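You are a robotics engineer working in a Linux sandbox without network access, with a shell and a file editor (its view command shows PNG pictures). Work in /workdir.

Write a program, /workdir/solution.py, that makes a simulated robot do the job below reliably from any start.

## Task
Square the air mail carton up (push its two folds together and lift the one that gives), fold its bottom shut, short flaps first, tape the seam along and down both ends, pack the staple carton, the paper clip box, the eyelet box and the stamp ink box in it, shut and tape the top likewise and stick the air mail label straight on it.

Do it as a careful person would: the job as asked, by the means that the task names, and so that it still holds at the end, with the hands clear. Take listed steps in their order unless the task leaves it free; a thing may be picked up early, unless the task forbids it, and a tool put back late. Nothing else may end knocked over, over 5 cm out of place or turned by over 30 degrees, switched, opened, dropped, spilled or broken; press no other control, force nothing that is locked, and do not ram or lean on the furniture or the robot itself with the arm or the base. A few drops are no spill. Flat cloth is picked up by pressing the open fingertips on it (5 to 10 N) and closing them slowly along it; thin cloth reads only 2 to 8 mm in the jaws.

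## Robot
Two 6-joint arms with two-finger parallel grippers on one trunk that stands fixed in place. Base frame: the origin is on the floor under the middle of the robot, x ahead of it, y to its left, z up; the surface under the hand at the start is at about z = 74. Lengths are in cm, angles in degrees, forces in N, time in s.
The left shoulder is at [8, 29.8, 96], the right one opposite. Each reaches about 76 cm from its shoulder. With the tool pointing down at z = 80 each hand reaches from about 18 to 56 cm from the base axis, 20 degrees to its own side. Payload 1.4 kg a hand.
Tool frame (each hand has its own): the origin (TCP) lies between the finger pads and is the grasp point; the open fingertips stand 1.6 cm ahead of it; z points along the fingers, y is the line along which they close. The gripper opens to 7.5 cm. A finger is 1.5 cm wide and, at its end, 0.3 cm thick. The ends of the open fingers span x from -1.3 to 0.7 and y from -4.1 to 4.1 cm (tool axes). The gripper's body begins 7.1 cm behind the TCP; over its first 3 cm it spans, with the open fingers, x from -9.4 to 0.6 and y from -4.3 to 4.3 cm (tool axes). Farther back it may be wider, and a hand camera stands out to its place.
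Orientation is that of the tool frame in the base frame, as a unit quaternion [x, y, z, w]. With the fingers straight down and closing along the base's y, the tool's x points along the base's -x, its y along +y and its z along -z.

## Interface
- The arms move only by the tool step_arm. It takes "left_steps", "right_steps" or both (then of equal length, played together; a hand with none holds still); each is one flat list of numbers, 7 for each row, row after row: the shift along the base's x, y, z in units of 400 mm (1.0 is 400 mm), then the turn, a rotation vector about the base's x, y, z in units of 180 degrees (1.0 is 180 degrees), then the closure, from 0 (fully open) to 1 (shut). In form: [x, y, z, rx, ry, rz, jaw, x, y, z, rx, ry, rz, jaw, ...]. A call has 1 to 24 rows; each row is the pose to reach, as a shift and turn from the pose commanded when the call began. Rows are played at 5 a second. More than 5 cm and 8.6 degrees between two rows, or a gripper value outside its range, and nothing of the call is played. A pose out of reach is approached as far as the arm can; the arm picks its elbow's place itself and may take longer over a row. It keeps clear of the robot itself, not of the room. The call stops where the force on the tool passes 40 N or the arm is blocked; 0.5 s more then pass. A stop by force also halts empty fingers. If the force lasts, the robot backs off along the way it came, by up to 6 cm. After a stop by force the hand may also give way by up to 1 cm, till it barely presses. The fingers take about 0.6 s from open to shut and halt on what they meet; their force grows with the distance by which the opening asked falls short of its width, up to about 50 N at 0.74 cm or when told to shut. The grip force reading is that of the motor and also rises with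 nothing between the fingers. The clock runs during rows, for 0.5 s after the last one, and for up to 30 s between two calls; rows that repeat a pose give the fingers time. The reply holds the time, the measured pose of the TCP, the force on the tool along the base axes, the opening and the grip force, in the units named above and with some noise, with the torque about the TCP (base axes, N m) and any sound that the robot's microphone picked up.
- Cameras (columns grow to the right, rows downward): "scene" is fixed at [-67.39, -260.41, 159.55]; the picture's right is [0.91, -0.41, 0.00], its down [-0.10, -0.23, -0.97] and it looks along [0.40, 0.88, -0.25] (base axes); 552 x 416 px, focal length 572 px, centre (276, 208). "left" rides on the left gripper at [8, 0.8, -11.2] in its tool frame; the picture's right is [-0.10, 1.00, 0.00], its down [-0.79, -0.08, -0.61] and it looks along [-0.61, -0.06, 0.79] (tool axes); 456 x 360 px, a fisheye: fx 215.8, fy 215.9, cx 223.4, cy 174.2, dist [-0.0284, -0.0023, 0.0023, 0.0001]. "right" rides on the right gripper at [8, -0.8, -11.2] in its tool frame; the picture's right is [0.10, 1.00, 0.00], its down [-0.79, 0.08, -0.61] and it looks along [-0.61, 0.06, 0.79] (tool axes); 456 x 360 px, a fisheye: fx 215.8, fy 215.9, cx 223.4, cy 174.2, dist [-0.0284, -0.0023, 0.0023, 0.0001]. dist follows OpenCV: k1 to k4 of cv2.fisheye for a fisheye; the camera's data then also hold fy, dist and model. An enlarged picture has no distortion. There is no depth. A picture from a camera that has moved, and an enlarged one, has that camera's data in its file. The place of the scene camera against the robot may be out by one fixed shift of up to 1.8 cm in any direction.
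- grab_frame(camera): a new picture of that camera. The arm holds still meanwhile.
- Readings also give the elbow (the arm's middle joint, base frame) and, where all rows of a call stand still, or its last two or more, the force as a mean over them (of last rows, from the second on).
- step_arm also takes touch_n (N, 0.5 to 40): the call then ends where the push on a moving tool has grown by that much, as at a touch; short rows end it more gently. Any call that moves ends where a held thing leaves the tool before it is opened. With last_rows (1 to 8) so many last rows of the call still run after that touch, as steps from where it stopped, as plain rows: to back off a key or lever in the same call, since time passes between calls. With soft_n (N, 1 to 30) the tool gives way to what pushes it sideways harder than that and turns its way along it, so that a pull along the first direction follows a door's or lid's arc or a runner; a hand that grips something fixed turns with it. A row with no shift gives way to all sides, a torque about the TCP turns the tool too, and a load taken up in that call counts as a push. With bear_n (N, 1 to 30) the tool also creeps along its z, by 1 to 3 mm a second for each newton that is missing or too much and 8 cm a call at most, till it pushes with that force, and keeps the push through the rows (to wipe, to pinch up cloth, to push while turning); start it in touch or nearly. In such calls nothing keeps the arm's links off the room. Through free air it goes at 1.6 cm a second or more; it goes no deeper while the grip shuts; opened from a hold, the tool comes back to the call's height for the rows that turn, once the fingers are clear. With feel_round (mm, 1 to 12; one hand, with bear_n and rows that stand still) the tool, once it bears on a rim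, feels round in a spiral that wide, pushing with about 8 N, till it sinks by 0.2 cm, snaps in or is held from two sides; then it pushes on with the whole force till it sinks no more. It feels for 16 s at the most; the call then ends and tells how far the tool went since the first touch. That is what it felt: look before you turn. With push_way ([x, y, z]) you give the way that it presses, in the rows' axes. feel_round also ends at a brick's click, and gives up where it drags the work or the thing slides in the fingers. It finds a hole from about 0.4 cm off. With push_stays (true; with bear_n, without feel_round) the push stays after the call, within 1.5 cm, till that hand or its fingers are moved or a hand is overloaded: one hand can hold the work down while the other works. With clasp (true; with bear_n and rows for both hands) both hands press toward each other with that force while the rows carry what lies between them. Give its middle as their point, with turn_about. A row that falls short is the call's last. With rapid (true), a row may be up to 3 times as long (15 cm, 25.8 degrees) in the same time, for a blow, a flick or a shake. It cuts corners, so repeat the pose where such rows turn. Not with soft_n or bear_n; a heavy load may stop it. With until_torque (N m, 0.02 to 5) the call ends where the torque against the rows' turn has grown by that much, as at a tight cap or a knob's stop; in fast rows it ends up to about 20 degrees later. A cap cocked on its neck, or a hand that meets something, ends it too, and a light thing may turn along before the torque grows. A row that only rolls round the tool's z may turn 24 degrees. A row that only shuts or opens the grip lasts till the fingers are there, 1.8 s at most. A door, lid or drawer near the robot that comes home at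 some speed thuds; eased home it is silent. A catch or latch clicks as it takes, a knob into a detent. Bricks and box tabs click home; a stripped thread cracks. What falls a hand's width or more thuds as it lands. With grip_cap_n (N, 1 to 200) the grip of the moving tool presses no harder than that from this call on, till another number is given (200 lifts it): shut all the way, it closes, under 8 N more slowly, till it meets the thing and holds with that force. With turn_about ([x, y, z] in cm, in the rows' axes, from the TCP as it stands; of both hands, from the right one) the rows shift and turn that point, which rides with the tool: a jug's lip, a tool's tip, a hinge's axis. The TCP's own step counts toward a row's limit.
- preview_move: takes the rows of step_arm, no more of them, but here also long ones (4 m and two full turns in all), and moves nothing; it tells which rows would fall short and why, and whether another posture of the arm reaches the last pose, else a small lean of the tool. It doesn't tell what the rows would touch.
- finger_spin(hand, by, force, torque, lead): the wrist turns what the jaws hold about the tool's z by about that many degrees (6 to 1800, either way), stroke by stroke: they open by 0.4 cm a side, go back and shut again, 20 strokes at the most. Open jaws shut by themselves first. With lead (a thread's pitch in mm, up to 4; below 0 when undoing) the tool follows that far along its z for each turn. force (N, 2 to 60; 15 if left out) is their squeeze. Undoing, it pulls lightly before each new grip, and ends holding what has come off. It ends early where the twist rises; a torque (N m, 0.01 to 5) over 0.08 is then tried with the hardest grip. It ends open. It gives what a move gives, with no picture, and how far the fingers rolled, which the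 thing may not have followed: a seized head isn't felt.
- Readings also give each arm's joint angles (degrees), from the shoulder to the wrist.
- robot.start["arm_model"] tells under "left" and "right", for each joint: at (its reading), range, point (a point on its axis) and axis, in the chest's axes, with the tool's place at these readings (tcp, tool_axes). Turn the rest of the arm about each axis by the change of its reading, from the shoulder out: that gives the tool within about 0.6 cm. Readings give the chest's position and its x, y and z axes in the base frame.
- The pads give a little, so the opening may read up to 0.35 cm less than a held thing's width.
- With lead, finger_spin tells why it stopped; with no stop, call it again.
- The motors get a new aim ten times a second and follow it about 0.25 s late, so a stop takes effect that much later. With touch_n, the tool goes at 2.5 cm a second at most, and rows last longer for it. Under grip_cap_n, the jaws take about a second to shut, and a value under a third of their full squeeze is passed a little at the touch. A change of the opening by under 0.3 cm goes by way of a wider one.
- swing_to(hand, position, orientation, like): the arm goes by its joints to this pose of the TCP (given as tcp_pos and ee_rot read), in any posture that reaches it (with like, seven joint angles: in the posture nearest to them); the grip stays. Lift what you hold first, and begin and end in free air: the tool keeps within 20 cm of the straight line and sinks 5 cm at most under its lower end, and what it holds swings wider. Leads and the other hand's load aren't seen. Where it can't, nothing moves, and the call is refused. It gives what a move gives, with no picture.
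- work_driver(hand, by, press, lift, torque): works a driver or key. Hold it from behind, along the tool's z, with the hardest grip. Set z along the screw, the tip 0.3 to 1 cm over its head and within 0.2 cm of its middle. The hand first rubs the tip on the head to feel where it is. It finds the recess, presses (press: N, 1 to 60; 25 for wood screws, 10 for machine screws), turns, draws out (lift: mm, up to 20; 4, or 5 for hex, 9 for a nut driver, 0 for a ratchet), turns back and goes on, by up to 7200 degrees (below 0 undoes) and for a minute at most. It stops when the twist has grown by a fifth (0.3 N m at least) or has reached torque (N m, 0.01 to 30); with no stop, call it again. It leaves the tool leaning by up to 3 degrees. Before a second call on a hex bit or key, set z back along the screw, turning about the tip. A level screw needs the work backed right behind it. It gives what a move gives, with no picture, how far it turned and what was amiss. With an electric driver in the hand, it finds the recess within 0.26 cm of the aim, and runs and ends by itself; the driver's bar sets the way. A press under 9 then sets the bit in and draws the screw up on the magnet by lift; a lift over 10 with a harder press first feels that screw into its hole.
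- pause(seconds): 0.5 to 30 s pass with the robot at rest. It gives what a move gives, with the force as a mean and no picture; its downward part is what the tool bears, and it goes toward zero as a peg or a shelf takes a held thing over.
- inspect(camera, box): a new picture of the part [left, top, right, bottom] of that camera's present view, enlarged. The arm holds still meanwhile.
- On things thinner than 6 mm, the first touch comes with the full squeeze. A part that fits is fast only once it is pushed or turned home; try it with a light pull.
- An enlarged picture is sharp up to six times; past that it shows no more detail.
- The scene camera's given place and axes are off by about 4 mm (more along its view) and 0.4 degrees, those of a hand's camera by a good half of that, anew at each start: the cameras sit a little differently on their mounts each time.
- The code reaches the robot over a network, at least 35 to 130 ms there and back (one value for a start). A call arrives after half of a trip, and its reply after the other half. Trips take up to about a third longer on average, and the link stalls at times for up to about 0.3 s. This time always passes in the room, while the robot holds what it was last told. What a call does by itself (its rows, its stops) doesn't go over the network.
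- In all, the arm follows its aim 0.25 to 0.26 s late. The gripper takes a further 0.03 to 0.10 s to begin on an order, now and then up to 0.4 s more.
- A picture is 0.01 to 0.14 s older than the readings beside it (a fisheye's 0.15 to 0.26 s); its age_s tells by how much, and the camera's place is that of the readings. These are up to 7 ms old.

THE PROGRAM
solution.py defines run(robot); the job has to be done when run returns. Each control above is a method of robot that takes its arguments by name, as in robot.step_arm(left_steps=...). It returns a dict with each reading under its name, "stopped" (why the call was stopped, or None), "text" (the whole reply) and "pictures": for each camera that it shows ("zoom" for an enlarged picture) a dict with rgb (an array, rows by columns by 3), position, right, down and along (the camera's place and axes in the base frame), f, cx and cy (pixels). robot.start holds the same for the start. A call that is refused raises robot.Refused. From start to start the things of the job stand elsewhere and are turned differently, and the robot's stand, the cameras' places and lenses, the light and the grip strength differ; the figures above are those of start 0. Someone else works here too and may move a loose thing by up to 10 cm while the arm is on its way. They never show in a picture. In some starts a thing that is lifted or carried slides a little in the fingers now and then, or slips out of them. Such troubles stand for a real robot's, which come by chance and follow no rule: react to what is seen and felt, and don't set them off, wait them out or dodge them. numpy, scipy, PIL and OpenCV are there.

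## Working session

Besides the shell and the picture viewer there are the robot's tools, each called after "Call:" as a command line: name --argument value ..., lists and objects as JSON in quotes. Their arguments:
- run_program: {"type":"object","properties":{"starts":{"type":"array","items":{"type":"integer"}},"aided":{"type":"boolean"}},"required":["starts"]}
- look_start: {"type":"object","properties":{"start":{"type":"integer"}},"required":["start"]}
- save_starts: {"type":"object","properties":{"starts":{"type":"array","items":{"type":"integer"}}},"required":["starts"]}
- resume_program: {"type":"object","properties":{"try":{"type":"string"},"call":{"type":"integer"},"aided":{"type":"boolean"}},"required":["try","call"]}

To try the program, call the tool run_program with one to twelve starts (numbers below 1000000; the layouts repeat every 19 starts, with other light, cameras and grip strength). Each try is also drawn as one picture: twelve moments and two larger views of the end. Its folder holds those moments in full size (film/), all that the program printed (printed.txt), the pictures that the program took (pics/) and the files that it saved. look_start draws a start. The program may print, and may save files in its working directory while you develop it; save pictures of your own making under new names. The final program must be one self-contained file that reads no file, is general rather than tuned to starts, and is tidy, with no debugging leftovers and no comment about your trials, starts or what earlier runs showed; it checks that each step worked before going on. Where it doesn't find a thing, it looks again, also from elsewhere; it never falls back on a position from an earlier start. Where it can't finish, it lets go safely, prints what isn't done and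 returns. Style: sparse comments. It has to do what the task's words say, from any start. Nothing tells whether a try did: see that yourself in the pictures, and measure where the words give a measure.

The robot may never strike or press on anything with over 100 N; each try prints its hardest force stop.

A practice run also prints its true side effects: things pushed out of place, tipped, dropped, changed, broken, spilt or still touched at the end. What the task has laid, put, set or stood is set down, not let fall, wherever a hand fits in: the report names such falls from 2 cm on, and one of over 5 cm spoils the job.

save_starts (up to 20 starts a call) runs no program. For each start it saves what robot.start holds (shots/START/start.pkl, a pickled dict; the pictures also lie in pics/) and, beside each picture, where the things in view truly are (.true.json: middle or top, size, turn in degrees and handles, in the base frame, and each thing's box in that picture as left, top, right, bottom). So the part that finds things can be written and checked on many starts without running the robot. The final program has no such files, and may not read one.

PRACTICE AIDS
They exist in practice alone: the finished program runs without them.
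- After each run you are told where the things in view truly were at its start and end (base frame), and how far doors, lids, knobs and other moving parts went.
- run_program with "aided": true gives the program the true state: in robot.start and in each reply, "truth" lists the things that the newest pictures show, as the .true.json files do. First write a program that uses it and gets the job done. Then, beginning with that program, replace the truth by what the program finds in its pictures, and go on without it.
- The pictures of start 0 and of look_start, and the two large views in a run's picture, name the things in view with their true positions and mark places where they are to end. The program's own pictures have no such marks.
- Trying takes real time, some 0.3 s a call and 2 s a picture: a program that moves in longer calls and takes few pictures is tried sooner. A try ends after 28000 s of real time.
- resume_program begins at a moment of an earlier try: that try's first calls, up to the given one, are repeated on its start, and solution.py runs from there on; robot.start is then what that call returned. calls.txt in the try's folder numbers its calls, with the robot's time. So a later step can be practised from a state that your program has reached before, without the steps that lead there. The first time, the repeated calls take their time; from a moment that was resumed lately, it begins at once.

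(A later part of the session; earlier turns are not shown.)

```bash
cd /workdir && cat src/i_tape.py; cat dev/r1.py; cat final.sh mk.sh
```

```text
# ---------------------------------------------------------------- taping

UPENDED = np.column_stack([-Z, -X, Y])
FOOTPRINT = np.pad(lattice((-10.9, 10.9), (-7.4, 7.4), (0,)), ((0, 0), (0, 1)))
WALL, ROLLER, TAIL = 12.15, 1.4, 4.4

# The roller's place along the seam and over the lid, the gun's tilt, and its push along the seam and upward.
BEFORE_WALL = (-15, 5, 5)
FIRST_WALL = ((-14.3, 2, 0), (-14.3, -TAIL, 0), (-WALL, -TAIL, 0), (-WALL, -TAIL, 0, 6), (-WALL, -0.6, 0, 6), (-WALL, 0.4, 0, 2),
              (-12.4, 2.9, 0), (-9.5, 3.2, 5), (-9.5, ROLLER, 8), (-9.5, ROLLER, 8, 0, -6), (-2, ROLLER, 10, 0, -6))
SEAM = ((9.5, ROLLER, 15, 0, -6), (10.5, 1.8, 18), (13, 1.8, 26))
LAST_WALL = [((13, -1.6, tilt), (WALL, -1.6, tilt, -6), (WALL, -TAIL, tilt, -6)) for tilt in (50, 43)]
CUT = ((WALL, -TAIL, 36, -4), (WALL, -TAIL, 31, -4), (WALL, 0.8 - TAIL, 30, -4), (WALL, 1.6 - TAIL, 28, -4), (WALL, 2.4 - TAIL, 26, -4))
AWAY = ((15, -5.5, 40), (16, 4, 22), (5, 7, 10))


def lid_of(carton):
    return rim_of(carton).shifted(CARD / 2 * Z)


def rolling(lid, grip, along, up, tilt, push=0.0, lift=0.0):
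    return lid @ Pose((along, 0, up), rot(Y, tilt) @ UPENDED) @ grip, lid.R @ vec(push, 0, lift)


def straddling(lid, up, force=0.0):
    """The open left fingertips on both long flaps, near the seam's last end."""
    return tip(lid @ (6.5, 0, up), leaning(heading(lid.R[:, 0]), 42)), -force * Z


def pinning(lid, up, force=0.0):
    """The shut left fingertips on the lid, beside the gun's way."""
    return tip(lid @ (7, -5.6, up), leaning(heading(lid.R[:, 0]) - 45, 55, -45)), -force * Z


def taping_place(bench):
    """Where on the table, and how turned, the carton leaves both arms most room for taping."""
    height, held = lid_of(bench.things["carton"]).p[2], placed(BACKWARD.inv(), GUN_BALLS)
    obstacles, best = bench.room.obstacles(("carton", "gun", "table")), (None, -np.inf)

    def rooms(lid):
        yield clear_of(placed(Pose((*lid.p[:2], TABLE + 1), lid.R), FOOTPRINT), obstacles) + 1
        for left, keys in ((straddling(lid, 0)[0], FIRST_WALL[1::9]), (pinning(lid, 0)[0], SEAM[:1] + LAST_WALL[0][::2] + CUT[1:2])):
            yield margin("left", left) / 8
            for key in keys:
                pose = rolling(lid, BACKWARD, *key)[0]
                balls = np.vstack([arm_balls("right", pose, 2), placed(pose, held)])
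                yield from (margin("right", pose) / 8, clear_of(balls[6:], obstacles), apart(balls, arm_balls("left", left, 3)))
        for h in HANDS:
            pose = herding(h, lid, 3)[0]
            yield from (margin(h, pose) / 5, clear_of(arm_balls(h, pose, OPEN)[6:], obstacles))

    for x, y, yaw in lattice(bench.spot[0] + vec(0, 2, -2, -4, -6), (2, 0, 4, -2, -4), (140, 136, 144, 148)):
        if x >= bench.near + 10:
            lid, least = Pose((x, y, height), rot(Z, yaw)), 3.0
            for room in rooms(lid):
                least = min(least, room)
                if least < best[1] + 0.1:
                    break
            else:
                best = lid, least
    return best[0]


def seat_in_hand(bench):
    """The right hand's grip on the gun as the roll's outline shows it; None if the gun has slid or turned too far."""
    def seat(shape):
        return Pose(shape[:3], rot(Y, shape[3])) @ BACKWARD.inv()

    hand, views = bench.arms.pose("right"), bench.views(["right"], hiding=())
    roll = Thing(lambda shape: GUN.at(seat(shape)).boxes(), GUN.colours[:-1], 0.7)
    fit = max((Fit([roll.at(hand, (0, 0, 0, pivot))], [(0,) * 6 + (1.5, 0.2, 0.5, 12)], views, FROM_AFAR)
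               for pivot in (0, -20, 20, -40)), key=lambda fit: fit.share)
    grip = seat(fit.thing.shape).inv() if fit.sure else BACKWARD
    bench.room.held["right"] = placed(grip.inv(), GUN_BALLS)
    if not grip.near(BACKWARD, 3, 10):
        return None
    return BACKWARD.toward(grip, np.interp(grip.inv().gap(BACKWARD.inv())[0], (1, 2), (0.5, 1)))


def roll_strip(bench, grip):
    """Holds the flaps down and rolls one strip up the first wall, along the seam and down the last."""
    arms = bench.arms

    def lid():
        return lid_of(bench.things["carton"])

    def roll(keys, **options):
        return arms.go("right", [rolling(lid(), grip, *key) for key in keys], hold=1, **options)

    def hold_down():
        arms.go("left", straddling(lid(), 5), speed=10)
        for up, force, opening in ((2.4, 10, OPEN), (1.5, 11, 5), (0.6, 11, 3.2)):
            arms.go("left", straddling(lid(), up, force), speed=4, opening=opening, hold=1)

    def pin():
        arms.go("left", [arms.want["left"], straddling(lid(), 5)], speed=5)
        arms.go("left", pinning(lid(), 3), opening=0)
        arms.go("left", [pinning(lid(), 0.4), pinning(lid(), 0.4, 10)], speed=3, hold=1)

    arms.point["right"], arms.load["right"] = grip.inv().p, (GUN_WEIGHT * Z, grip.inv() @ GUN_MIDDLE)
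    if not bench.hover("carton", lambda: {"left": straddling(lid(), 9)[0]}, OPEN, LOOSE):
        return False
    hold_down()
    note_flaps(bench, LONG, 89)
    bench.see("carton", bench.views(["left"]), (1, 1, 0, 0, 0, 3), 0)
    if not (roll(FIRST_WALL[:2], speed=8) or roll(FIRST_WALL[2:], speed=3)):
        pin()
        if not (roll(SEAM[:1], speed=4) or roll(SEAM[1:] + LAST_WALL[0], speed=3, spin=15) and roll(LAST_WALL[1], speed=3, spin=15)):
            for key in CUT:
                if roll([key], speed=4, spin=15) or "snap" in arms.last["text"]:
                    break
            roll(AWAY, speed=8)
    arms.go("left", [arms.want["left"], arms.want["left"].shifted(6 * Z)], speed=8)
    return True


def lay_tape(bench):
    for _ in range(4):
        draw_gun(bench)
        bench.room.travel(left=stance("left", *LOOKOUTS[0]), speed=15, spin=30,
                          right=rolling(lid_of(bench.things["carton"]), BACKWARD, *BEFORE_WALL)[0])
        bench.arms.wait(1)
        grip = holds(bench, "right", HANDLE) and seat_in_hand(bench)
        rolled = grip and roll_strip(bench, grip)
        bench.room.travel(left=HOME["left"])
        lay_gun(bench, bench.gun_park, grip or BACKWARD)
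        if rolled:
            return
        herd(bench, taping_place(bench))
    raise Failed("the tape gun does not stay in the hand")


def taped(bench):
    """Whether the tape's deeper colour shows all along the seam and down both ends."""
    views, lid = bench.look_from(LOOKOUTS[0]), lid_of(bench.things["carton"])
    spots = [(vec(x, 0, 0), Z) for x in range(-9, 10, 3)] + [(vec(10.9 * side, 0, -2.2), side * X) for side in (-1, 1)]

    def warmth(view, points):
        red, _, blue = np.log(view.read(view.rgb, view.pixels(points)[None])[0].T + 0.025)
        return np.median(red - blue)

    def contrast(view, spot, normal):
        points = lid @ (spot + lattice((0,), (-1, 0, 1, -5.4, -4.7, -4, 4, 4.7, 5.4), (0,)))
        seen = unit(view.pose.p - points[1]) @ lid.R @ normal > 0.15 and view.shows(points[:3]).all()
        return warmth(view, points[:3]) - warmth(view, points[3:]) if seen else 0

    return all(max(contrast(view, *spot) for view in views) > 0.17 for spot in spots)


def tape_shut(bench):
    for _ in range(3):
        herd(bench, taping_place(bench))
        lay_tape(bench)
        shut = check_flaps(bench, LONG).min() > 78
        herd(bench)
        if shut and taped(bench):
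            return
    raise Failed("the tape does not hold the seam")
def run(robot): dev_run(robot)
#!/bin/bash
cd /workdir; cat src/[a-y]*.py src/zz_main.py > solution.py; python3 -m py_compile solution.py && echo built final
#!/bin/bash
# usage: mk.sh files...  -> solution.py = src/[a-y]*.py + dev aids + the files
cd /workdir; cat src/[a-y]*.py src/z_dev.py "$@" > solution.py; python3 -m py_compile solution.py && echo built
```

```bash
cd /workdir && cat runs/052_start117/printed.txt; for d in runs/05[157]_* runs/04[68]_*; do n=$(grep -c "thud" $d/log.txt); [ $n -gt 0 ] && echo "$d: $(grep thud $d/log.txt | cut -c1-90 | head -3 | tr '\n' '|')"; done; sed -n 1,282p src/z_dev.py | grep -n "def " 
```

```text
Stopped: the carton could not be brought into place. Not done: tape the top, stick the label on, put the tape gun back.
runs/051_start73:    [198] heard: thud|
runs/051_start75:    [368] heard: thud|
runs/055_start139:    [272] heard: thud|
runs/057_start163:    [35] heard: thud|
runs/048_start71:    [246] heard: thud|
11:def log(*a):
15:def fmt(v, n=1):
19:def caller():
26:    def __init__(self, robot):
30:    def note(self, r):
36:    def __getattr__(self, name):
39:        def call(**k):
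52:def state(A, tag="", hands=HANDS):
61:def angles(A):
67:def spy_move(self, left=None, right=None, **k):
77:def true_pose(A, name, thing):
102:def spy_fit(self, *a, **k):
107:def draw(v, things, reach=4, k=1.5):
117:def keep(tag, views, things):
124:def report(b, name, extra=""):
135:def spy_see(self, name, views, *a, **k):
144:def spy_seek(self, name, *a, **k):
157:def spy_view(self, hand, held=NOTHING):
166:def true_gun(A, G0):
170:    def G(x): return Pose(G0.p + x[:3], turn(x[3:]) @ G0.R)
171:    def res(x):
178:def seat_in_hand(b):
180:    def rel(G): return fmt(lid.R.T @ (G.p - G0.p)) + fmt(lid.R.T @ rotvec(G.R @ G0.R.T))
186:def sits_well(b, name, grip):
191:def check_flaps(b, pair):
196:def in_carton(b, name, views):
202:def taped(b):
207:def probed(views, spots, R, probes):
216:def snap(at, size=50, name="s"):
229:def pack(o):
237:def unpack(o):
247:def checkpoint(b, k):
254:def restore(spy, path):
262:def dev_run(robot, last=99, resume=None):
```

View /workdir/runs/052_start117/film.png

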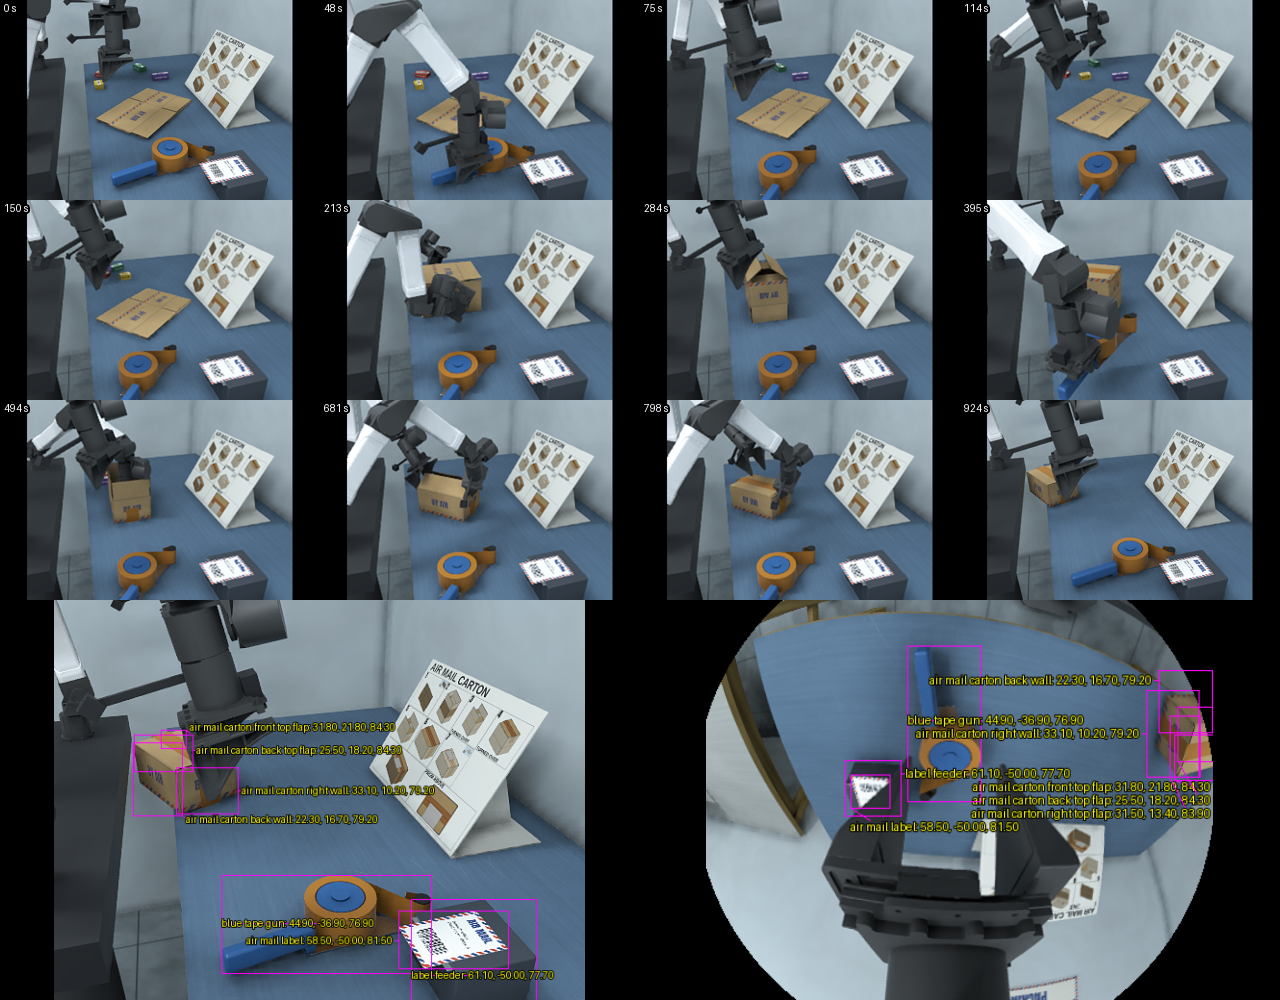

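```bash
cd /workdir && for r in 051_start73:198 051_start75:368 057_start163:35 048_start71:246; do d=runs/${r%:*}; echo "== $d"; grep -B4 -A9 "heard: thud" $d/log.txt | cut -c1-200; tail -2 $d/log.txt | cut -c1-200; done
```

```text
== runs/051_start73
[194] roll:1 | r (39.1 6.9 118.4) e(0.0 0.2 0.1) F(-1 -1 -6) w2.2  bb=90 fb=90 lb=92 lw=87 rb=92
[195] roll_strip:33 | l (39.6 10.5 97.6) e(-0.0 0.1 -0.2) F(0 -0 -2) w0.0  bb=90 fb=90 lb=92 lw=87 rb=92
[196] ~lay_tape:8 | l (30.6 35.8 99.5) e(0.0 -0.2 0.0) F(1 0 -0) w0.0  bb=90 fb=90 lb=92 lw=87 rb=92
   [198] STOP stopped in row 20 (right hand): the held thing left the tool; the commanded pose is now the measured one
   [198] heard: thud
[199] ~set_down:4 | r (40.6 -44.4 89.9) e(0.0 0.0 0.0) F(-1 -0 -1) w0.0  bb=90 fb=90 lb=92 lw=87
[200] ~set_down:4 | r (33.1 -48.7 85.1) e(-0.1 -0.1 -0.5) F(1 -0 2) w0.0  bb=90 fb=90 lb=92 lw=87
[201] let_go:3 | r (32.1 -49.1 83.9) e(-1.0 -0.5 -1.7) r(-0 4 1) F(-1 1 0) w0.0  bb=90 fb=90 lb=92 lw=87
[202] let_go:4 | r (32.0 -49.1 83.8) e(-1.1 -0.5 -1.7) r(-0 5 1) F(0 0 1) w5.5  bb=90 fb=90 lb=92 lw=87
[203] ~spy_seek:3 | l (30.1 31.4 99.6) e(0.5 -0.2 0.1) F(1 0 1) w0.0 | r (29.1 -32.3 98.7) e(-0.6 -0.5 -0.9) r(-1 -5 -0) F(1 0 1) w0.0  bb=90 fb=90 lb=92 lw=87 rb=92
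[205] regain:6 | r (29.2 -31.7 99.4) e(-0.4 -0.0 -0.2) F(-1 -0 -1) w0.0  bb=90 fb=90 lb=92 lw=87 rb=92
[207] SEE gun (47.5 -22.5 76.9) hd 132 seek2 0.03/6 0.33/53 0.37/61 0.58/83 ERR(-0.3 -0.2 0.0)(0.0 -0.0 -0.6)
[208] ~check_flaps:14 | l (30.1 31.4 99.6) e(0.5 -0.2 0.0) F(0 0 0) w0.0 | r (29.2 -31.7 99.4) e(-0.4 -0.0 -0.2) F(-1 -0 -1) w0.0  bb=90 fb=90 lb=92 lw=87 rb=92
[210] SEE carton (42.9 1.9 86.1) hd 148  0.93/167 shape(88 88 93 88 93 -1 0 3 2) ERR(-0.2 0.2 0.0)(0.0 0.1 -0.3)(1 -2 1 -3 1 -2 0 1 2)
CHECKPOINT 12 call 505 t=977 cpu=30
FINISHED
== runs/051_start75
[364] take_up:4 | l (35.6 41.4 75.3) e(-0.2 0.0 0.2) F(-0 0 1) w6.8  bt=5 lb=90 lw=87 rb=90
[365] take_up:5 | l (35.6 41.4 75.3) e(-0.3 -0.0 0.2) F(-0 0 1) w3.9  bt=5 lb=90 lw=87 rb=90
[367] take_up:9 | l (36.0 41.5 82.5) e(0.0 0.1 0.4) F(1 -0 -2) w3.9  bt=5 lb=90 lw=87 rb=90
   [368] STOP stopped in row 8 (left hand): the held thing left the tool; the commanded pose is now the measured one
   [368] heard: thud
[369] ~put_in:15 | l (32.6 36.9 96.8) e(0.0 0.0 0.0) F(1 0 1) w0.0  bt=5 lb=90 lw=87 rb=90
[370] ~put_in:15 | l (43.4 -5.0 96.2) e(0.3 -0.3 0.4) F(-2 2 0) w0.0  bb=90 bt=5 fb=90 rb=90
[372] SEE carton (42.0 2.1 79.3) hd 88  0.94/171 shape(87 78 93 85 93 -6 1 6 -3) ERR(-0.4 0.1 0.0)(-0.1 0.1 -0.2)(-0 -12 3 -5 3 -3 -1 1 -1)
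[373] let_go:3 | l (43.4 -5.0 96.0) e(0.2 -0.3 0.2) F(1 0 0) w0.0  bb=90 bt=5 fb=90 rb=90
[374] let_go:4 | l (43.3 -4.9 95.7) e(0.2 -0.2 -0.1) F(-0 0 0) w4.7  bb=90 bt=5 fb=90 rb=90
INSIDE eyelet box False ('(37.4 7.5 0.9)', 12.0, 0) (-6.4, -3.8)
[376] ~put_in:30 | l (42.5 3.6 96.2) e(0.4 -0.1 -0.4) F(-1 3 -1) w0.0  bt=5 fb=90 lb=90 lw=87
[378] regain:6 | l (42.1 3.7 95.8) e(0.0 -0.1 -0.7) F(2 -2 0) w0.0  bb=90 bt=5 lb=90 lw=87
INSIDE eyelet box False ('(37.4 7.5 0.9)', 12.0, 0) (-6.4, -3.8)
CHECKPOINT 12 call 577 t=1080 cpu=32
FINISHED
== runs/057_start163
[31] take_up:4 | r (21.4 -40.4 75.6) e(-0.1 -0.0 -0.0) F(-0 -1 0) w5.5  
[32] take_up:5 | r (21.2 -40.3 75.4) e(-0.3 0.0 -0.2) F(1 0 0) w2.2  
[34] take_up:9 | r (24.4 -40.4 86.5) e(0.1 -0.0 -0.1) F(-1 -0 -6) w2.2  
   [35] STOP stopped in row 14 (right hand): the held thing left the tool; the commanded pose is now the measured one
   [35] heard: thud
[36] ~set_down:4 | r (30.8 -40.8 95.9) e(0.0 0.0 0.0) F(-0 -0 -1) w0.0  
[37] ~set_down:4 | r (23.3 -49.4 86.2) e(-0.7 0.1 -0.3) F(0 -0 0) w0.0  
[38] let_go:3 | r (22.6 -49.5 85.7) e(-1.4 -0.0 -0.9) r(-2 4 0) F(-1 0 -0) w0.0  
[39] let_go:4 | r (22.5 -49.5 85.5) e(-1.5 -0.0 -1.0) r(-2 4 0) F(-0 0 0) w5.5  
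[40] ~spy_seek:3 | l (29.5 31.5 99.6) e(-0.1 -0.2 0.1) F(1 1 1) w0.0 | r (28.1 -31.6 98.5) e(-1.4 0.2 -1.0) r(-1 4 0) F(-0 -1 0) w0.0  
[42] regain:6 | l (29.6 31.5 99.6) e(-0.0 -0.1 0.0) F(0 0 1) w0.0  
[44] regain:6 | r (29.3 -31.4 99.6) e(-0.2 0.3 0.1) F(1 1 -1) w0.0  
[46] SEE gun (52.2 -43.3 76.9) hd 9 seek2 0.07/11 0.83/85 0.83/85 0.00/52 ERR(-0.2 -0.4 -0.0)(-0.0 -0.0 -0.2)
[47] ~take_gun:5 | r (29.9 -43.7 84.8) e(0.0 -0.2 0.2) F(1 0 2) w5.5  
CHECKPOINT 12 call 502 t=944 cpu=34
FINISHED
== runs/048_start71
[242] take_up:4 | l (48.3 31.6 75.5) e(0.1 0.1 0.2) F(-0 0 0) w7.4  bb=90 fb=90 lb=90 lw=87
[243] take_up:5 | l (48.1 31.6 75.2) e(-0.0 0.1 -0.1) F(-0 0 0) w4.5  bb=90 fb=90 lb=90 lw=87
[245] take_up:9 | l (48.0 31.6 81.8) e(-0.1 0.0 -0.5) F(2 -0 -1) w4.5  bb=90 fb=90 lb=90 lw=87
   [246] STOP stopped in row 14 (left hand): the held thing left the tool; the commanded pose is now the measured one
   [246] heard: thud
[246] ~put_in:15 | l (36.2 32.8 99.5) e(0.0 0.0 0.0) F(3 0 1) w1.7  lb=90 lw=87
[247] ~put_in:15 | l (43.9 2.4 96.6) e(-0.4 0.1 0.6) F(-2 1 -1) w0.0  bb=90 fb=90 lw=87
[249] SEE carton (42.5 2.4 79.3) hd 87  0.83/169 shape(87 78 93 84 93 0 -0 2 1) ERR(-0.1 0.2 0.0)(0.0 0.0 -0.1)(-0 -12 3 -7 3 1 -1 -1 -0)
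[250] let_go:3 | l (43.9 2.3 96.4) e(-0.4 -0.1 0.4) F(-2 2 -0) w0.0  bb=90 fb=90 lw=87
[251] let_go:4 | l (43.9 2.2 96.3) e(-0.4 -0.2 0.2) F(-0 1 0) w5.2  bb=90 fb=90 lw=87
INSIDE staple carton False ('(33.5 12.1 1.0)', 174.0, 0) (2.3, -3.0)
[253] ~put_in:27 | l (42.1 4.2 96.8) e(-0.5 0.3 0.2) F(-1 3 -1) w0.0  bb=90 lb=90 lw=87
INSIDE staple carton False ('(33.5 12.1 1.0)', 174.0, 0) (2.3, -3.0)
[255] ~seek_box:5 | l (29.3 31.9 99.7) e(-0.4 0.2 0.2) F(1 -0 1) w0.0  lb=90 lw=87
CHECKPOINT 12 call 478 t=880 cpu=33
FINISHED
```

```bash
cd /workdir && ./mk.sh dev/r1.py
```

```text
built
```

Call:
run_program --starts '[164,165,166,167,168,169,170,171,172,173,174,175]' --aided true

```text
start 164: the program ran to its end; ended at 862 s after 475 calls; force stops 0; side effects: none; picture: runs/058_start164/film.png
truly, at the start (base frame, cm): staple carton middle [25.3, 45.2, 75.5], turned 171.0 degrees; air mail carton inside top [35.5, 12.0, 81.3], turned -90.0 degrees; paper clip box middle [31.0, 32.6, 75.2], turned -9.0 degrees; eyelet box middle [39.8, 26.4, 75.4], turned 95.0 degrees; stamp ink box middle [58.0, 14.7, 75.7], turned -166.0 degrees; air mail label middle [53.5, -40.0, 81.5], turned -90.0 degrees; air mail carton back bottom flap middle [31.4, -2.0, 75.1], turned to 0.0 degrees (shut 90.0, open 0.0); air mail carton right bottom flap middle [31.8, -5.5, 74.4], turned to -0.0 degrees (shut 90.0, open 0.0); air mail carton back wall middle [40.0, -2.0, 75.1], turned to 178.0 degrees (shut 90.0, open 0.0); air mail carton left bottom flap middle [31.8, 15.5, 74.8], turned to 0.0 degrees (shut 90.0, open 0.0); air mail carton right wall middle [40.0, -5.5, 74.4], turned to 2.0 degrees (shut 90.0, open 0.0); air mail carton front bottom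 flap middle [31.4, 12.0, 74.2], turned to 0.0 degrees (shut 90.0, open 0.0); air mail carton left wall middle [40.0, 15.5, 74.8], turned to 2.0 degrees (shut 90.0, open 0.0); air mail carton back top flap middle [48.6, -2.0, 75.1], turned to 0.0 degrees (shut 90.0, open 0.0); air mail carton right top flap middle [48.2, -5.5, 74.4], turned to -0.0 degrees (shut 90.0, open 0.0); air mail carton left top flap middle [48.2, 15.5, 74.8], turned to 0.0 degrees (shut 90.0, open 0.0)
truly, at the end (base frame, cm): air mail carton middle [50.4, 0.5, 79.2], turned -102.0 degrees; air mail label middle [45.7, 1.1, 84.5], turned -13.0 degrees; blue tape gun middle [39.9, -26.4, 76.9], turned 10.0 degrees; air mail carton left top flap middle [44.9, 8.6, 83.8], turned to 91.6 degrees (shut 90.0, open 0.0); air mail carton left wall middle [45.5, 12.2, 79.2], turned to 87.4 degrees (shut 90.0, open 0.0); label feeder middle [56.1, -40.0, 77.7], turned -90.0 degrees; air mail carton right wall middle [41.1, -8.7, 79.2], turned to 87.4 degrees (shut 90.0, open 0.0); air mail carton right top flap middle [41.7, -5.2, 83.8], turned to 91.3 degrees (shut 90.0, open 0.0); air mail carton back top flap middle [39.7, 2.2, 84.3], turned to 90.0 degrees (shut 90.0, open 0.0); air mail carton back wall middle [36.2, 2.9, 79.2], turned to 92.6 degrees (shut 90.0, open 0.0); air mail carton front top flap middle [46.9, 1.3, 84.3], turned to 90.3 degrees (shut 90.0, open 0.0); air mail carton right bottom flap middle [41.7, -5.2, 74.5], turned to 89.7 degrees (shut 90.0, open 0.0); air mail carton back bottom flap middle [39.7, 2.2, 74.2], turned to 90.0 degrees (shut 90.0, open 0.0)
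truly, parts that move: air mail carton back bottom flap turns from 90 (shut) to 0 (open) degrees: 0 at the start, 0 to 90.4 on the way, 90 at the end; air mail carton right bottom flap turns from 90 (shut) to 0 (open) degrees: -0 at the start, -0 to 154.1 on the way, 89.7 at the end; air mail carton back wall turns from 90 (shut) to 0 (open) degrees: 178 at the start, 45 to 178 on the way, 92.6 at the end; air mail carton left bottom flap turns from 90 (shut) to 0 (open) degrees: 0 at the start, 0 to 155.5 on the way, 89.7 at the end; air mail carton right wall turns from 90 (shut) to 0 (open) degrees: 2 at the start, 2 to 135 on the way, 87.4 at the end; air mail carton front bottom flap turns from 90 (shut) to 0 (open) degrees: 0 at the start, 0 to 90.5 on the way, 90 at the end; air mail carton left wall turns from 90 (shut) to 0 (open) degrees: 2 at the start, 2 to 135 on the way, 87.4 at the end; air mail carton back top flap turns from 90 (shut) to 0 (open) degrees: 0 at the start, -9.7 to 90.4 on the way, 90 at the end

start 165: the program ran to its end; ended at 851 s after 459 calls; force stops 0; side effects: none; picture: runs/058_start165/film.png
truly, at the start (base frame, cm): staple carton middle [24.4, 31.7, 75.5], turned 136.0 degrees; air mail carton inside top [34.6, 13.9, 81.3], turned -129.0 degrees; paper clip box middle [43.9, 41.5, 75.2], turned 27.0 degrees; eyelet box middle [41.8, 29.4, 75.4], turned -91.0 degrees; stamp ink box middle [54.7, 22.1, 75.7], turned 177.0 degrees; air mail label middle [56.9, -44.9, 81.5], turned -74.0 degrees; air mail carton back wall middle [29.2, 0.2, 75.1], turned to 178.0 degrees (shut 90.0, open 0.0); air mail carton right wall middle [26.9, -2.5, 74.4], turned to 2.0 degrees (shut 90.0, open 0.0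); air mail carton back bottom flap middle [22.5, 5.7, 75.1], turned to 0.0 degrees (shut 90.0, open 0.0); air mail carton right bottom flap middle [20.6, 2.7, 74.4], turned to -0.0 degrees (shut 90.0, open 0.0); air mail carton back top flap middle [35.8, -5.3, 75.1], turned to 0.0 degrees (shut 90.0, open 0.0); air mail carton right top flap middle [33.3, -7.7, 74.4], turned to -0.0 degrees (shut 90.0, open 0.0); air mail carton front bottom flap middle [31.4, 16.5, 74.2], turned to 0.0 degrees (shut 90.0, open 0.0); air mail carton front top flap middle [44.7, 5.5, 74.2], turned to 0.0 degrees (shut 90.0, open 0.0); air mail carton left wall middle [40.3, 13.7, 74.8], turned to 2.0 degrees (shut 90.0, open 0.0); air mail carton left bottom flap middle [33.9, 19.0, 74.8], turned to 0.0 degrees (shut 90.0, open 0.0)
truly, at the end (base frame, cm): air mail carton middle [50.0, 0.5, 79.2], turned -103.0 degrees; air mail label middle [45.0, 0.7, 84.5], turned -12.0 degrees; blue tape gun middle [34.8, -40.1, 76.9], turned -1.0 degrees; air mail carton left top flap middle [44.6, 8.7, 83.7], turned to 92.9 degrees (shut 90.0, open 0.0); air mail carton left wall middle [45.2, 12.2, 79.2], turned to 87.3 degrees (shut 90.0, open 0.0); air mail carton right wall middle [40.5, -8.7, 79.2], turned to 87.3 degrees (shut 90.0, open 0.0); air mail carton right top flap middle [41.2, -5.2, 83.9], turned to 90.9 degrees (shut 90.0, open 0.0); air mail carton back top flap middle [39.3, 2.2, 84.3], turned to 90.0 degrees (shut 90.0, open 0.0); label feeder middle [59.4, -44.2, 77.7], turned -74.0 degrees; air mail carton back wall middle [35.8, 3.0, 79.2], turned to 92.7 degrees (shut 90.0, open 0.0); air mail carton front top flap middle [46.5, 1.3, 84.3], turned to 90.4 degrees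 (shut 90.0, open 0.0); air mail carton right bottom flap middle [41.2, -5.2, 74.5], turned to 89.7 degrees (shut 90.0, open 0.0); air mail carton back bottom flap middle [39.3, 2.2, 74.2], turned to 90.0 degrees (shut 90.0, open 0.0)
truly, parts that move: air mail carton back wall turns from 90 (shut) to 0 (open) degrees: 178 at the start, 45 to 178 on the way, 92.7 at the end; air mail carton right wall turns from 90 (shut) to 0 (open) degrees: 2 at the start, 2 to 135 on the way, 87.3 at the end; air mail carton back bottom flap turns from 90 (shut) to 0 (open) degrees: 0 at the start, 0 to 90.4 on the way, 90 at the end; air mail carton right bottom flap turns from 90 (shut) to 0 (open) degrees: -0 at the start, -0 to 152.9 on the way, 89.7 at the end; air mail carton back top flap turns from 90 (shut) to 0 (open) degrees: 0 at the start, -11 to 90.4 on the way, 90 at the end; air mail carton right top flap turns from 90 (shut) to 0 (open) degrees: -0 at the start, -2.6 to 150.9 on the way, 90.9 at the end; air mail carton front bottom flap turns from 90 (shut) to 0 (open) degrees: 0 at the start, 0 to 90.4 on the way, 90 at the end; air mail carton front top flap turns from 90 (shut) to 0 (open) degrees: 0 at the start, -8.3 to 90.4 on the way, 90.4 at the end

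start 166: the program ran to its end; ended at 851 s after 476 calls; force stops 0; side effects: none; picture: runs/058_start166/film.png
truly, at the start (base frame, cm): air mail carton middle [40.5, 12.9, 74.2], turned 9.0 degrees; staple carton middle [40.3, 33.8, 75.5], turned 138.0 degrees; air mail carton inside top [41.2, 8.5, 81.3], turned 9.0 degrees; paper clip box middle [47.9, 49.9, 75.2], turned -19.0 degrees; eyelet box middle [57.3, 40.4, 75.4], turned 151.0 degrees; stamp ink box middle [68.6, 34.4, 75.7], turned -130.0 degrees; air mail label middle [69.7, -32.7, 81.5], turned -111.0 degrees; air mail carton left top flap middle [35.7, 20.5, 74.8], turned to 0.0 degrees (shut 90.0, open 0.0); air mail carton front top flap middle [39.1, 21.5, 74.2], turned to 0.0 degrees (shut 90.0, open 0.0); air mail carton left bottom flap middle [38.3, 4.2, 74.8], turned to 0.0 degrees (shut 90.0, open 0.0); air mail carton left wall middle [37.0, 12.4, 74.8], turned to 2.0 degrees (shut 90.0, open 0.0); air mail carton front bottom flap middle [41.8, 4.4, 74.2], turned to 0.0 degrees (shut 90.0, open 0.0); air mail carton back top flap middle [52.9, 23.6, 75.1], turned to 0.0 degrees (shut 90.0, open 0.0); air mail carton back wall middle [54.3, 15.1, 75.1], turned to 178.0 degrees (shut 90.0, open 0.0); air mail carton back bottom flap middle [55.6, 6.6, 75.1], turned to 0.0 degrees (shut 90.0, open 0.0); blue tape gun middle [47.0, -25.4, 76.9], turned 3.0 degrees
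truly, at the end (base frame, cm): air mail carton middle [49.5, 1.5, 79.2], turned -93.0 degrees; air mail label middle [45.1, 0.9, 84.5], turned -4.0 degrees; blue tape gun middle [47.2, -25.3, 76.9], turned 3.0 degrees; air mail carton left wall middle [42.8, 12.3, 79.2], turned to 87.3 degrees (shut 90.0, open 0.0); air mail carton left top flap middle [42.8, 8.7, 83.8], turned to 92.4 degrees (shut 90.0, open 0.0); air mail carton right wall middle [41.8, -9.1, 79.2], turned to 87.3 degrees (shut 90.0, open 0.0); air mail carton right top flap middle [41.8, -5.5, 83.9], turned to 90.1 degrees (shut 90.0, open 0.0); air mail carton back top flap middle [38.7, 1.4, 84.3], turned to 90.1 degrees (shut 90.0, open 0.0); air mail carton back wall middle [35.1, 1.6, 79.2], turned to 92.7 degrees (shut 90.0, open 0.0); air mail carton front top flap middle [45.9, 1.7, 84.3], turned to 90.3 degrees (shut 90.0, open 0.0); air mail carton right bottom flap middle [41.8, -5.5, 74.5], turned to 89.7 degrees (shut 90.0, open 0.0); air mail carton back bottom flap middle [38.7, 1.4, 74.2], turned to 90.0 degrees (shut 90.0, open 0.0)
truly, parts that move: air mail carton left top flap turns from 90 (shut) to 0 (open) degrees: 0 at the start, 0 to 153.5 on the way, 92.4 at the end; air mail carton front top flap turns from 90 (shut) to 0 (open) degrees: 0 at the start, -9.4 to 90.4 on the way, 90.3 at the end; air mail carton left bottom flap turns from 90 (shut) to 0 (open) degrees: 0 at the start, 0 to 153.3 on the way, 89.7 at the end; air mail carton left wall turns from 90 (shut) to 0 (open) degrees: 2 at the start, 2 to 135 on the way, 87.3 at the end; air mail carton front bottom flap turns from 90 (shut) to 0 (open) degrees: 0 at the start, 0 to 90.4 on the way, 90 at the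 end; air mail carton back top flap turns from 90 (shut) to 0 (open) degrees: 0 at the start, -11.1 to 90.4 on the way, 90.1 at the end; air mail carton back wall turns from 90 (shut) to 0 (open) degrees: 178 at the start, 45 to 178 on the way, 92.7 at the end; air mail carton back bottom flap turns from 90 (shut) to 0 (open) degrees: 0 at the start, 0 to 90.4 on the way, 90 at the end

start 167: the program ran to its end; ended at 861 s after 469 calls; force stops 0; side effects: none; picture: runs/058_start167/film.png
truly, at the start (base frame, cm): air mail carton middle [36.2, 4.0, 74.2], turned -61.0 degrees; staple carton middle [55.2, 34.6, 75.5], turned 37.0 degrees; air mail carton inside top [32.3, 1.8, 81.3], turned -61.0 degrees; paper clip box middle [24.0, 30.7, 75.2], turned 117.0 degrees; eyelet box middle [34.9, 25.6, 75.4], turned -20.0 degrees; stamp ink box middle [41.9, 40.2, 75.7], turned 157.0 degrees; air mail label middle [41.8, -48.8, 81.5], turned -113.0 degrees; air mail carton front bottom flap middle [28.7, -0.2, 74.2], turned to 0.0 degrees (shut 90.0, open 0.0); air mail carton back bottom flap middle [35.5, -12.4, 75.1], turned to 0.0 degrees (shut 90.0, open 0.0); air mail carton left bottom flap middle [27.3, 3.1, 74.8], turned to 0.0 degrees (shut 90.0, open 0.0); air mail carton right bottom flap middle [37.5, -15.3, 74.4], turned to -0.0 degrees (shut 90.0, open 0.0); air mail carton back wall middle [43.0, -8.2, 75.1], turned to 178.0 degrees (shut 90.0, open 0.0); air mail carton left wall middle [34.5, 7.1, 74.8], turned to 2.0 degrees (shut 90.0, open 0.0); air mail carton left top flap middle [41.7, 11.1, 74.8], turned to 0.0 degrees (shut 90.0, open 0.0); air mail carton front top flap middle [43.7, 8.2, 74.2], turned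 to 0.0 degrees (shut 90.0, open 0.0); air mail carton back top flap middle [50.6, -4.0, 75.1], turned to 0.0 degrees (shut 90.0, open 0.0)
truly, at the end (base frame, cm): air mail carton middle [49.9, -1.0, 79.2], turned -113.0 degrees; air mail label middle [45.1, 0.2, 84.5], turned -22.0 degrees; label feeder middle [44.2, -49.9, 77.7], turned -113.0 degrees; blue tape gun middle [46.0, -29.3, 76.9], turned 0.0 degrees; air mail carton right wall middle [39.0, -8.4, 79.2], turned to 87.3 degrees (shut 90.0, open 0.0); air mail carton left top flap middle [46.0, 8.0, 83.8], turned to 91.2 degrees (shut 90.0, open 0.0); air mail carton right top flap middle [40.3, -5.0, 83.9], turned to 90.0 degrees (shut 90.0, open 0.0); air mail carton left wall middle [47.2, 11.3, 79.2], turned to 87.3 degrees (shut 90.0, open 0.0); air mail carton back top flap middle [39.7, 2.6, 84.3], turned to 89.9 degrees (shut 90.0, open 0.0); air mail carton back wall middle [36.4, 3.9, 79.2], turned to 92.7 degrees (shut 90.0, open 0.0); air mail carton front top flap middle [46.6, 0.4, 84.3], turned to 90.3 degrees (shut 90.0, open 0.0); air mail carton back bottom flap middle [39.7, 2.6, 74.2], turned to 90.0 degrees (shut 90.0, open 0.0)
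truly, parts that move: air mail carton front bottom flap turns from 90 (shut) to 0 (open) degrees: 0 at the start, 0 to 90.4 on the way, 90 at the end; air mail carton back bottom flap turns from 90 (shut) to 0 (open) degrees: 0 at the start, 0 to 90.4 on the way, 90 at the end; air mail carton left bottom flap turns from 90 (shut) to 0 (open) degrees: 0 at the start, 0 to 151.6 on the way, 89.7 at the end; air mail carton right bottom flap turns from 90 (shut) to 0 (open) degrees: -0 at the start, -0 to 151.9 on the way, 89.7 at the end; air mail carton back wall turns from 90 (shut) to 0 (open) degrees: 178 at the start, 45 to 178 on the way, 92.7 at the end; air mail carton left wall turns from 90 (shut) to 0 (open) degrees: 2 at the start, 2 to 135 on the way, 87.3 at the end; air mail carton left top flap turns from 90 (shut) to 0 (open) degrees: 0 at the start, 0 to 151.5 on the way, 91.2 at the end; air mail carton front top flap turns from 90 (shut) to 0 (open) degrees: 0 at the start, -7.7 to 90.4 on the way, 90.3 at the end

start 168: the program ran to its end; ended at 474 s after 270 calls; force stops 0; side effects: none; picture: runs/058_start168/film.png
truly, at the start (base frame, cm): air mail carton middle [38.9, 4.5, 74.2], turned -80.0 degrees; staple carton middle [62.9, 28.4, 75.5], turned 180.0 degrees; air mail carton inside top [34.5, 3.7, 81.3], turned -80.0 degrees; paper clip box middle [49.2, 22.0, 75.2], turned 11.0 degrees; eyelet box middle [55.6, 40.8, 75.4], turned -86.0 degrees; stamp ink box middle [67.7, 17.1, 75.7], turned 90.0 degrees; air mail label middle [68.0, -34.3, 81.5], turned -63.0 degrees; air mail carton back bottom flap middle [33.0, -10.8, 75.1], turned to 0.0 degrees (shut 90.0, open 0.0); air mail carton front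 bottom flap middle [30.4, 2.9, 74.2], turned to 0.0 degrees (shut 90.0, open 0.0); air mail carton left bottom flap middle [30.2, 6.5, 74.8], turned to 0.0 degrees (shut 90.0, open 0.0); air mail carton right bottom flap middle [34.0, -14.2, 74.4], turned to -0.0 degrees (shut 90.0, open 0.0); air mail carton back wall middle [41.5, -9.3, 75.1], turned to 178.0 degrees (shut 90.0, open 0.0); air mail carton left wall middle [38.3, 8.0, 74.8], turned to 2.0 degrees (shut 90.0, open 0.0); air mail carton right wall middle [42.1, -12.7, 74.4], turned to 2.0 degrees (shut 90.0, open 0.0); air mail carton back top flap middle [50.0, -7.7, 75.1], turned to 0.0 degrees (shut 90.0, open 0.0); air mail carton front top flap middle [47.4, 6.1, 74.2], turned to 0.0 degrees (shut 90.0, open 0.0)
truly, at the end (base frame, cm): air mail carton middle [49.3, 2.0, 79.2], turned -92.0 degrees; staple carton middle [32.2, 37.1, 75.5], turned -176.0 degrees; air mail carton inside top [42.1, 2.3, 74.8], turned -92.0 degrees; paper clip box middle [46.0, 32.8, 75.2], turned 4.0 degrees; eyelet box middle [55.6, 40.8, 75.4], turned -86.0 degrees; stamp ink box middle [31.8, 30.7, 75.7], turned 2.0 degrees; air mail label middle [68.0, -34.3, 81.5], turned -63.0 degrees; blue tape gun middle [35.3, -43.2, 76.9], turned 49.0 degrees; air mail carton right top flap middle [41.7, -8.6, 87.5], turned to 1.4 degrees (shut 90.0, open 0.0); air mail carton left top flap middle [42.5, 12.5, 87.5], turned to 1.4 degrees (shut 90.0, open 0.0); air mail carton left wall middle [42.5, 12.6, 79.2], turned to 87.3 degrees (shut 90.0, open 0.0); air mail carton right wall middle [41.6, -8.7, 79.2], turned to 87.3 degrees (shut 90.0, open 0.0); air mail carton back top flap middle [34.9, 1.9, 87.9], turned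 to 0.7 degrees (shut 90.0, open 0.0); air mail carton back wall middle [34.9, 1.9, 79.2], turned to 92.7 degrees (shut 90.0, open 0.0); air mail carton right bottom flap middle [41.6, -5.2, 74.6], turned to 89.9 degrees (shut 90.0, open 0.0); air mail carton back bottom flap middle [38.5, 1.8, 74.2], turned to 90.2 degrees (shut 90.0, open 0.0)
truly, parts that move: air mail carton back bottom flap turns from 90 (shut) to 0 (open) degrees: 0 at the start, 0 to 90.4 on the way, 90.2 at the end; air mail carton front bottom flap turns from 90 (shut) to 0 (open) degrees: 0 at the start, 0 to 90.4 on the way, 90.2 at the end; air mail carton left bottom flap turns from 90 (shut) to 0 (open) degrees: 0 at the start, 0 to 150.8 on the way, 89.9 at the end; air mail carton right bottom flap turns from 90 (shut) to 0 (open) degrees: -0 at the start, -0 to 152 on the way, 89.9 at the end; air mail carton back wall turns from 90 (shut) to 0 (open) degrees: 178 at the start, 45 to 178 on the way, 92.7 at the end; air mail carton left wall turns from 90 (shut) to 0 (open) degrees: 2 at the start, 2 to 135 on the way, 87.3 at the end; air mail carton right wall turns from 90 (shut) to 0 (open) degrees: 2 at the start, 2 to 135 on the way, 87.3 at the end; air mail carton back top flap turns from 90 (shut) to 0 (open) degrees: 0 at the start, 0 to 8.9 on the way, 0.7 at the end

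start 169: the program ran to its end; ended at 923 s after 500 calls; force stops 0; side effects: none; picture: runs/058_start169/film.png
truly, at the start (base frame, cm): staple carton middle [30.2, 15.8, 75.5], turned 84.0 degrees; air mail carton inside top [48.5, -4.1, 81.3], turned 158.0 degrees; paper clip box middle [55.6, 34.3, 75.2], turned -170.0 degrees; eyelet box middle [42.1, 14.7, 75.4], turned -106.0 degrees; stamp ink box middle [38.2, 28.8, 75.7], turned -50.0 degrees; air mail label middle [52.9, -48.7, 81.5], turned -59.0 degrees; air mail carton back top flap middle [30.6, -10.9, 75.1], turned to 0.0 degrees (shut 90.0, open 0.0); air mail carton right top flap middle [27.5, -9.2, 74.4], turned to -0.0 degrees (shut 90.0, open 0.0); air mail carton back bottom flap middle [37.1, 5.0, 75.1], turned to 0.0 degrees (shut 90.0, open 0.0); air mail carton back wall middle [33.9, -3.0, 75.1], turned to 178.0 degrees (shut 90.0, open 0.0); air mail carton front top flap middle [43.5, -16.3, 74.2], turned to 0.0 degrees (shut 90.0, open 0.0); air mail carton left top flap middle [46.9, -17.2, 74.8], turned to 0.0 degrees (shut 90.0, open 0.0); blue tape gun middle [38.9, -30.4, 76.9], turned 4.0 degrees; air mail carton left wall middle [50.1, -9.6, 74.8], turned to 2.0 degrees (shut 90.0, open 0.0); air mail carton front bottom flap middle [50.1, -0.3, 74.2], turned to 0.0 degrees (shut 90.0, open 0.0); air mail carton left bottom flap middle [53.2, -2.0, 74.8], turned to 0.0 degrees (shut 90.0, open 0.0)
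truly, at the end (base frame, cm): air mail carton middle [49.9, 0.8, 79.2], turned -102.0 degrees; air mail label middle [45.3, 0.9, 84.5], turned -11.0 degrees; blue tape gun middle [39.0, -30.5, 76.9], turned 3.0 degrees; air mail carton left top flap middle [44.5, 9.0, 83.8], turned to 92.0 degrees (shut 90.0, open 0.0); air mail carton left wall middle [45.1, 12.5, 79.2], turned to 87.4 degrees (shut 90.0, open 0.0); label feeder middle [55.1, -47.4, 77.7], turned -59.0 degrees; air mail carton right wall middle [40.5, -8.4, 79.2], turned to 87.4 degrees (shut 90.0, open 0.0); air mail carton right top flap middle [41.1, -4.9, 83.9], turned to 91.1 degrees (shut 90.0, open 0.0); air mail carton back top flap middle [39.2, 2.5, 84.3], turned to 90.0 degrees (shut 90.0, open 0.0); air mail carton back wall middle [35.7, 3.3, 79.2], turned to 92.6 degrees (shut 90.0, open 0.0); air mail carton front top flap middle [46.4, 1.6, 84.3], turned to 90.3 degrees (shut 90.0, open 0.0); air mail carton right bottom flap middle [41.1, -4.9, 74.5], turned to 89.7 degrees (shut 90.0, open 0.0); air mail carton back bottom flap middle [39.2, 2.5, 74.2], turned to 90.0 degrees (shut 90.0, open 0.0)
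truly, parts that move: air mail carton back top flap turns from 90 (shut) to 0 (open) degrees: 0 at the start, -10.2 to 90.4 on the way, 90 at the end; air mail carton right top flap turns from 90 (shut) to 0 (open) degrees: -0 at the start, -1.5 to 151.1 on the way, 91.1 at the end; air mail carton back bottom flap turns from 90 (shut) to 0 (open) degrees: 0 at the start, 0 to 90.4 on the way, 90 at the end; air mail carton back wall turns from 90 (shut) to 0 (open) degrees: 178 at the start, 45 to 178 on the way, 92.6 at the end; air mail carton front top flap turns from 90 (shut) to 0 (open) degrees: 0 at the start, -8.2 to 90.4 on the way, 90.3 at the end; air mail carton left top flap turns from 90 (shut) to 0 (open) degrees: 0 at the start, 0 to 152.7 on the way, 92 at the end; air mail carton left wall turns from 90 (shut) to 0 (open) degrees: 2 at the start, 2 to 135 on the way, 87.4 at the end; air mail carton front bottom flap turns from 90 (shut) to 0 (open) degrees: 0 at the start, 0 to 90.5 on the way, 90 at the end

start 170: the program ran to its end; ended at 887 s after 484 calls; force stops 0; side effects: none; picture: runs/058_start170/film.png
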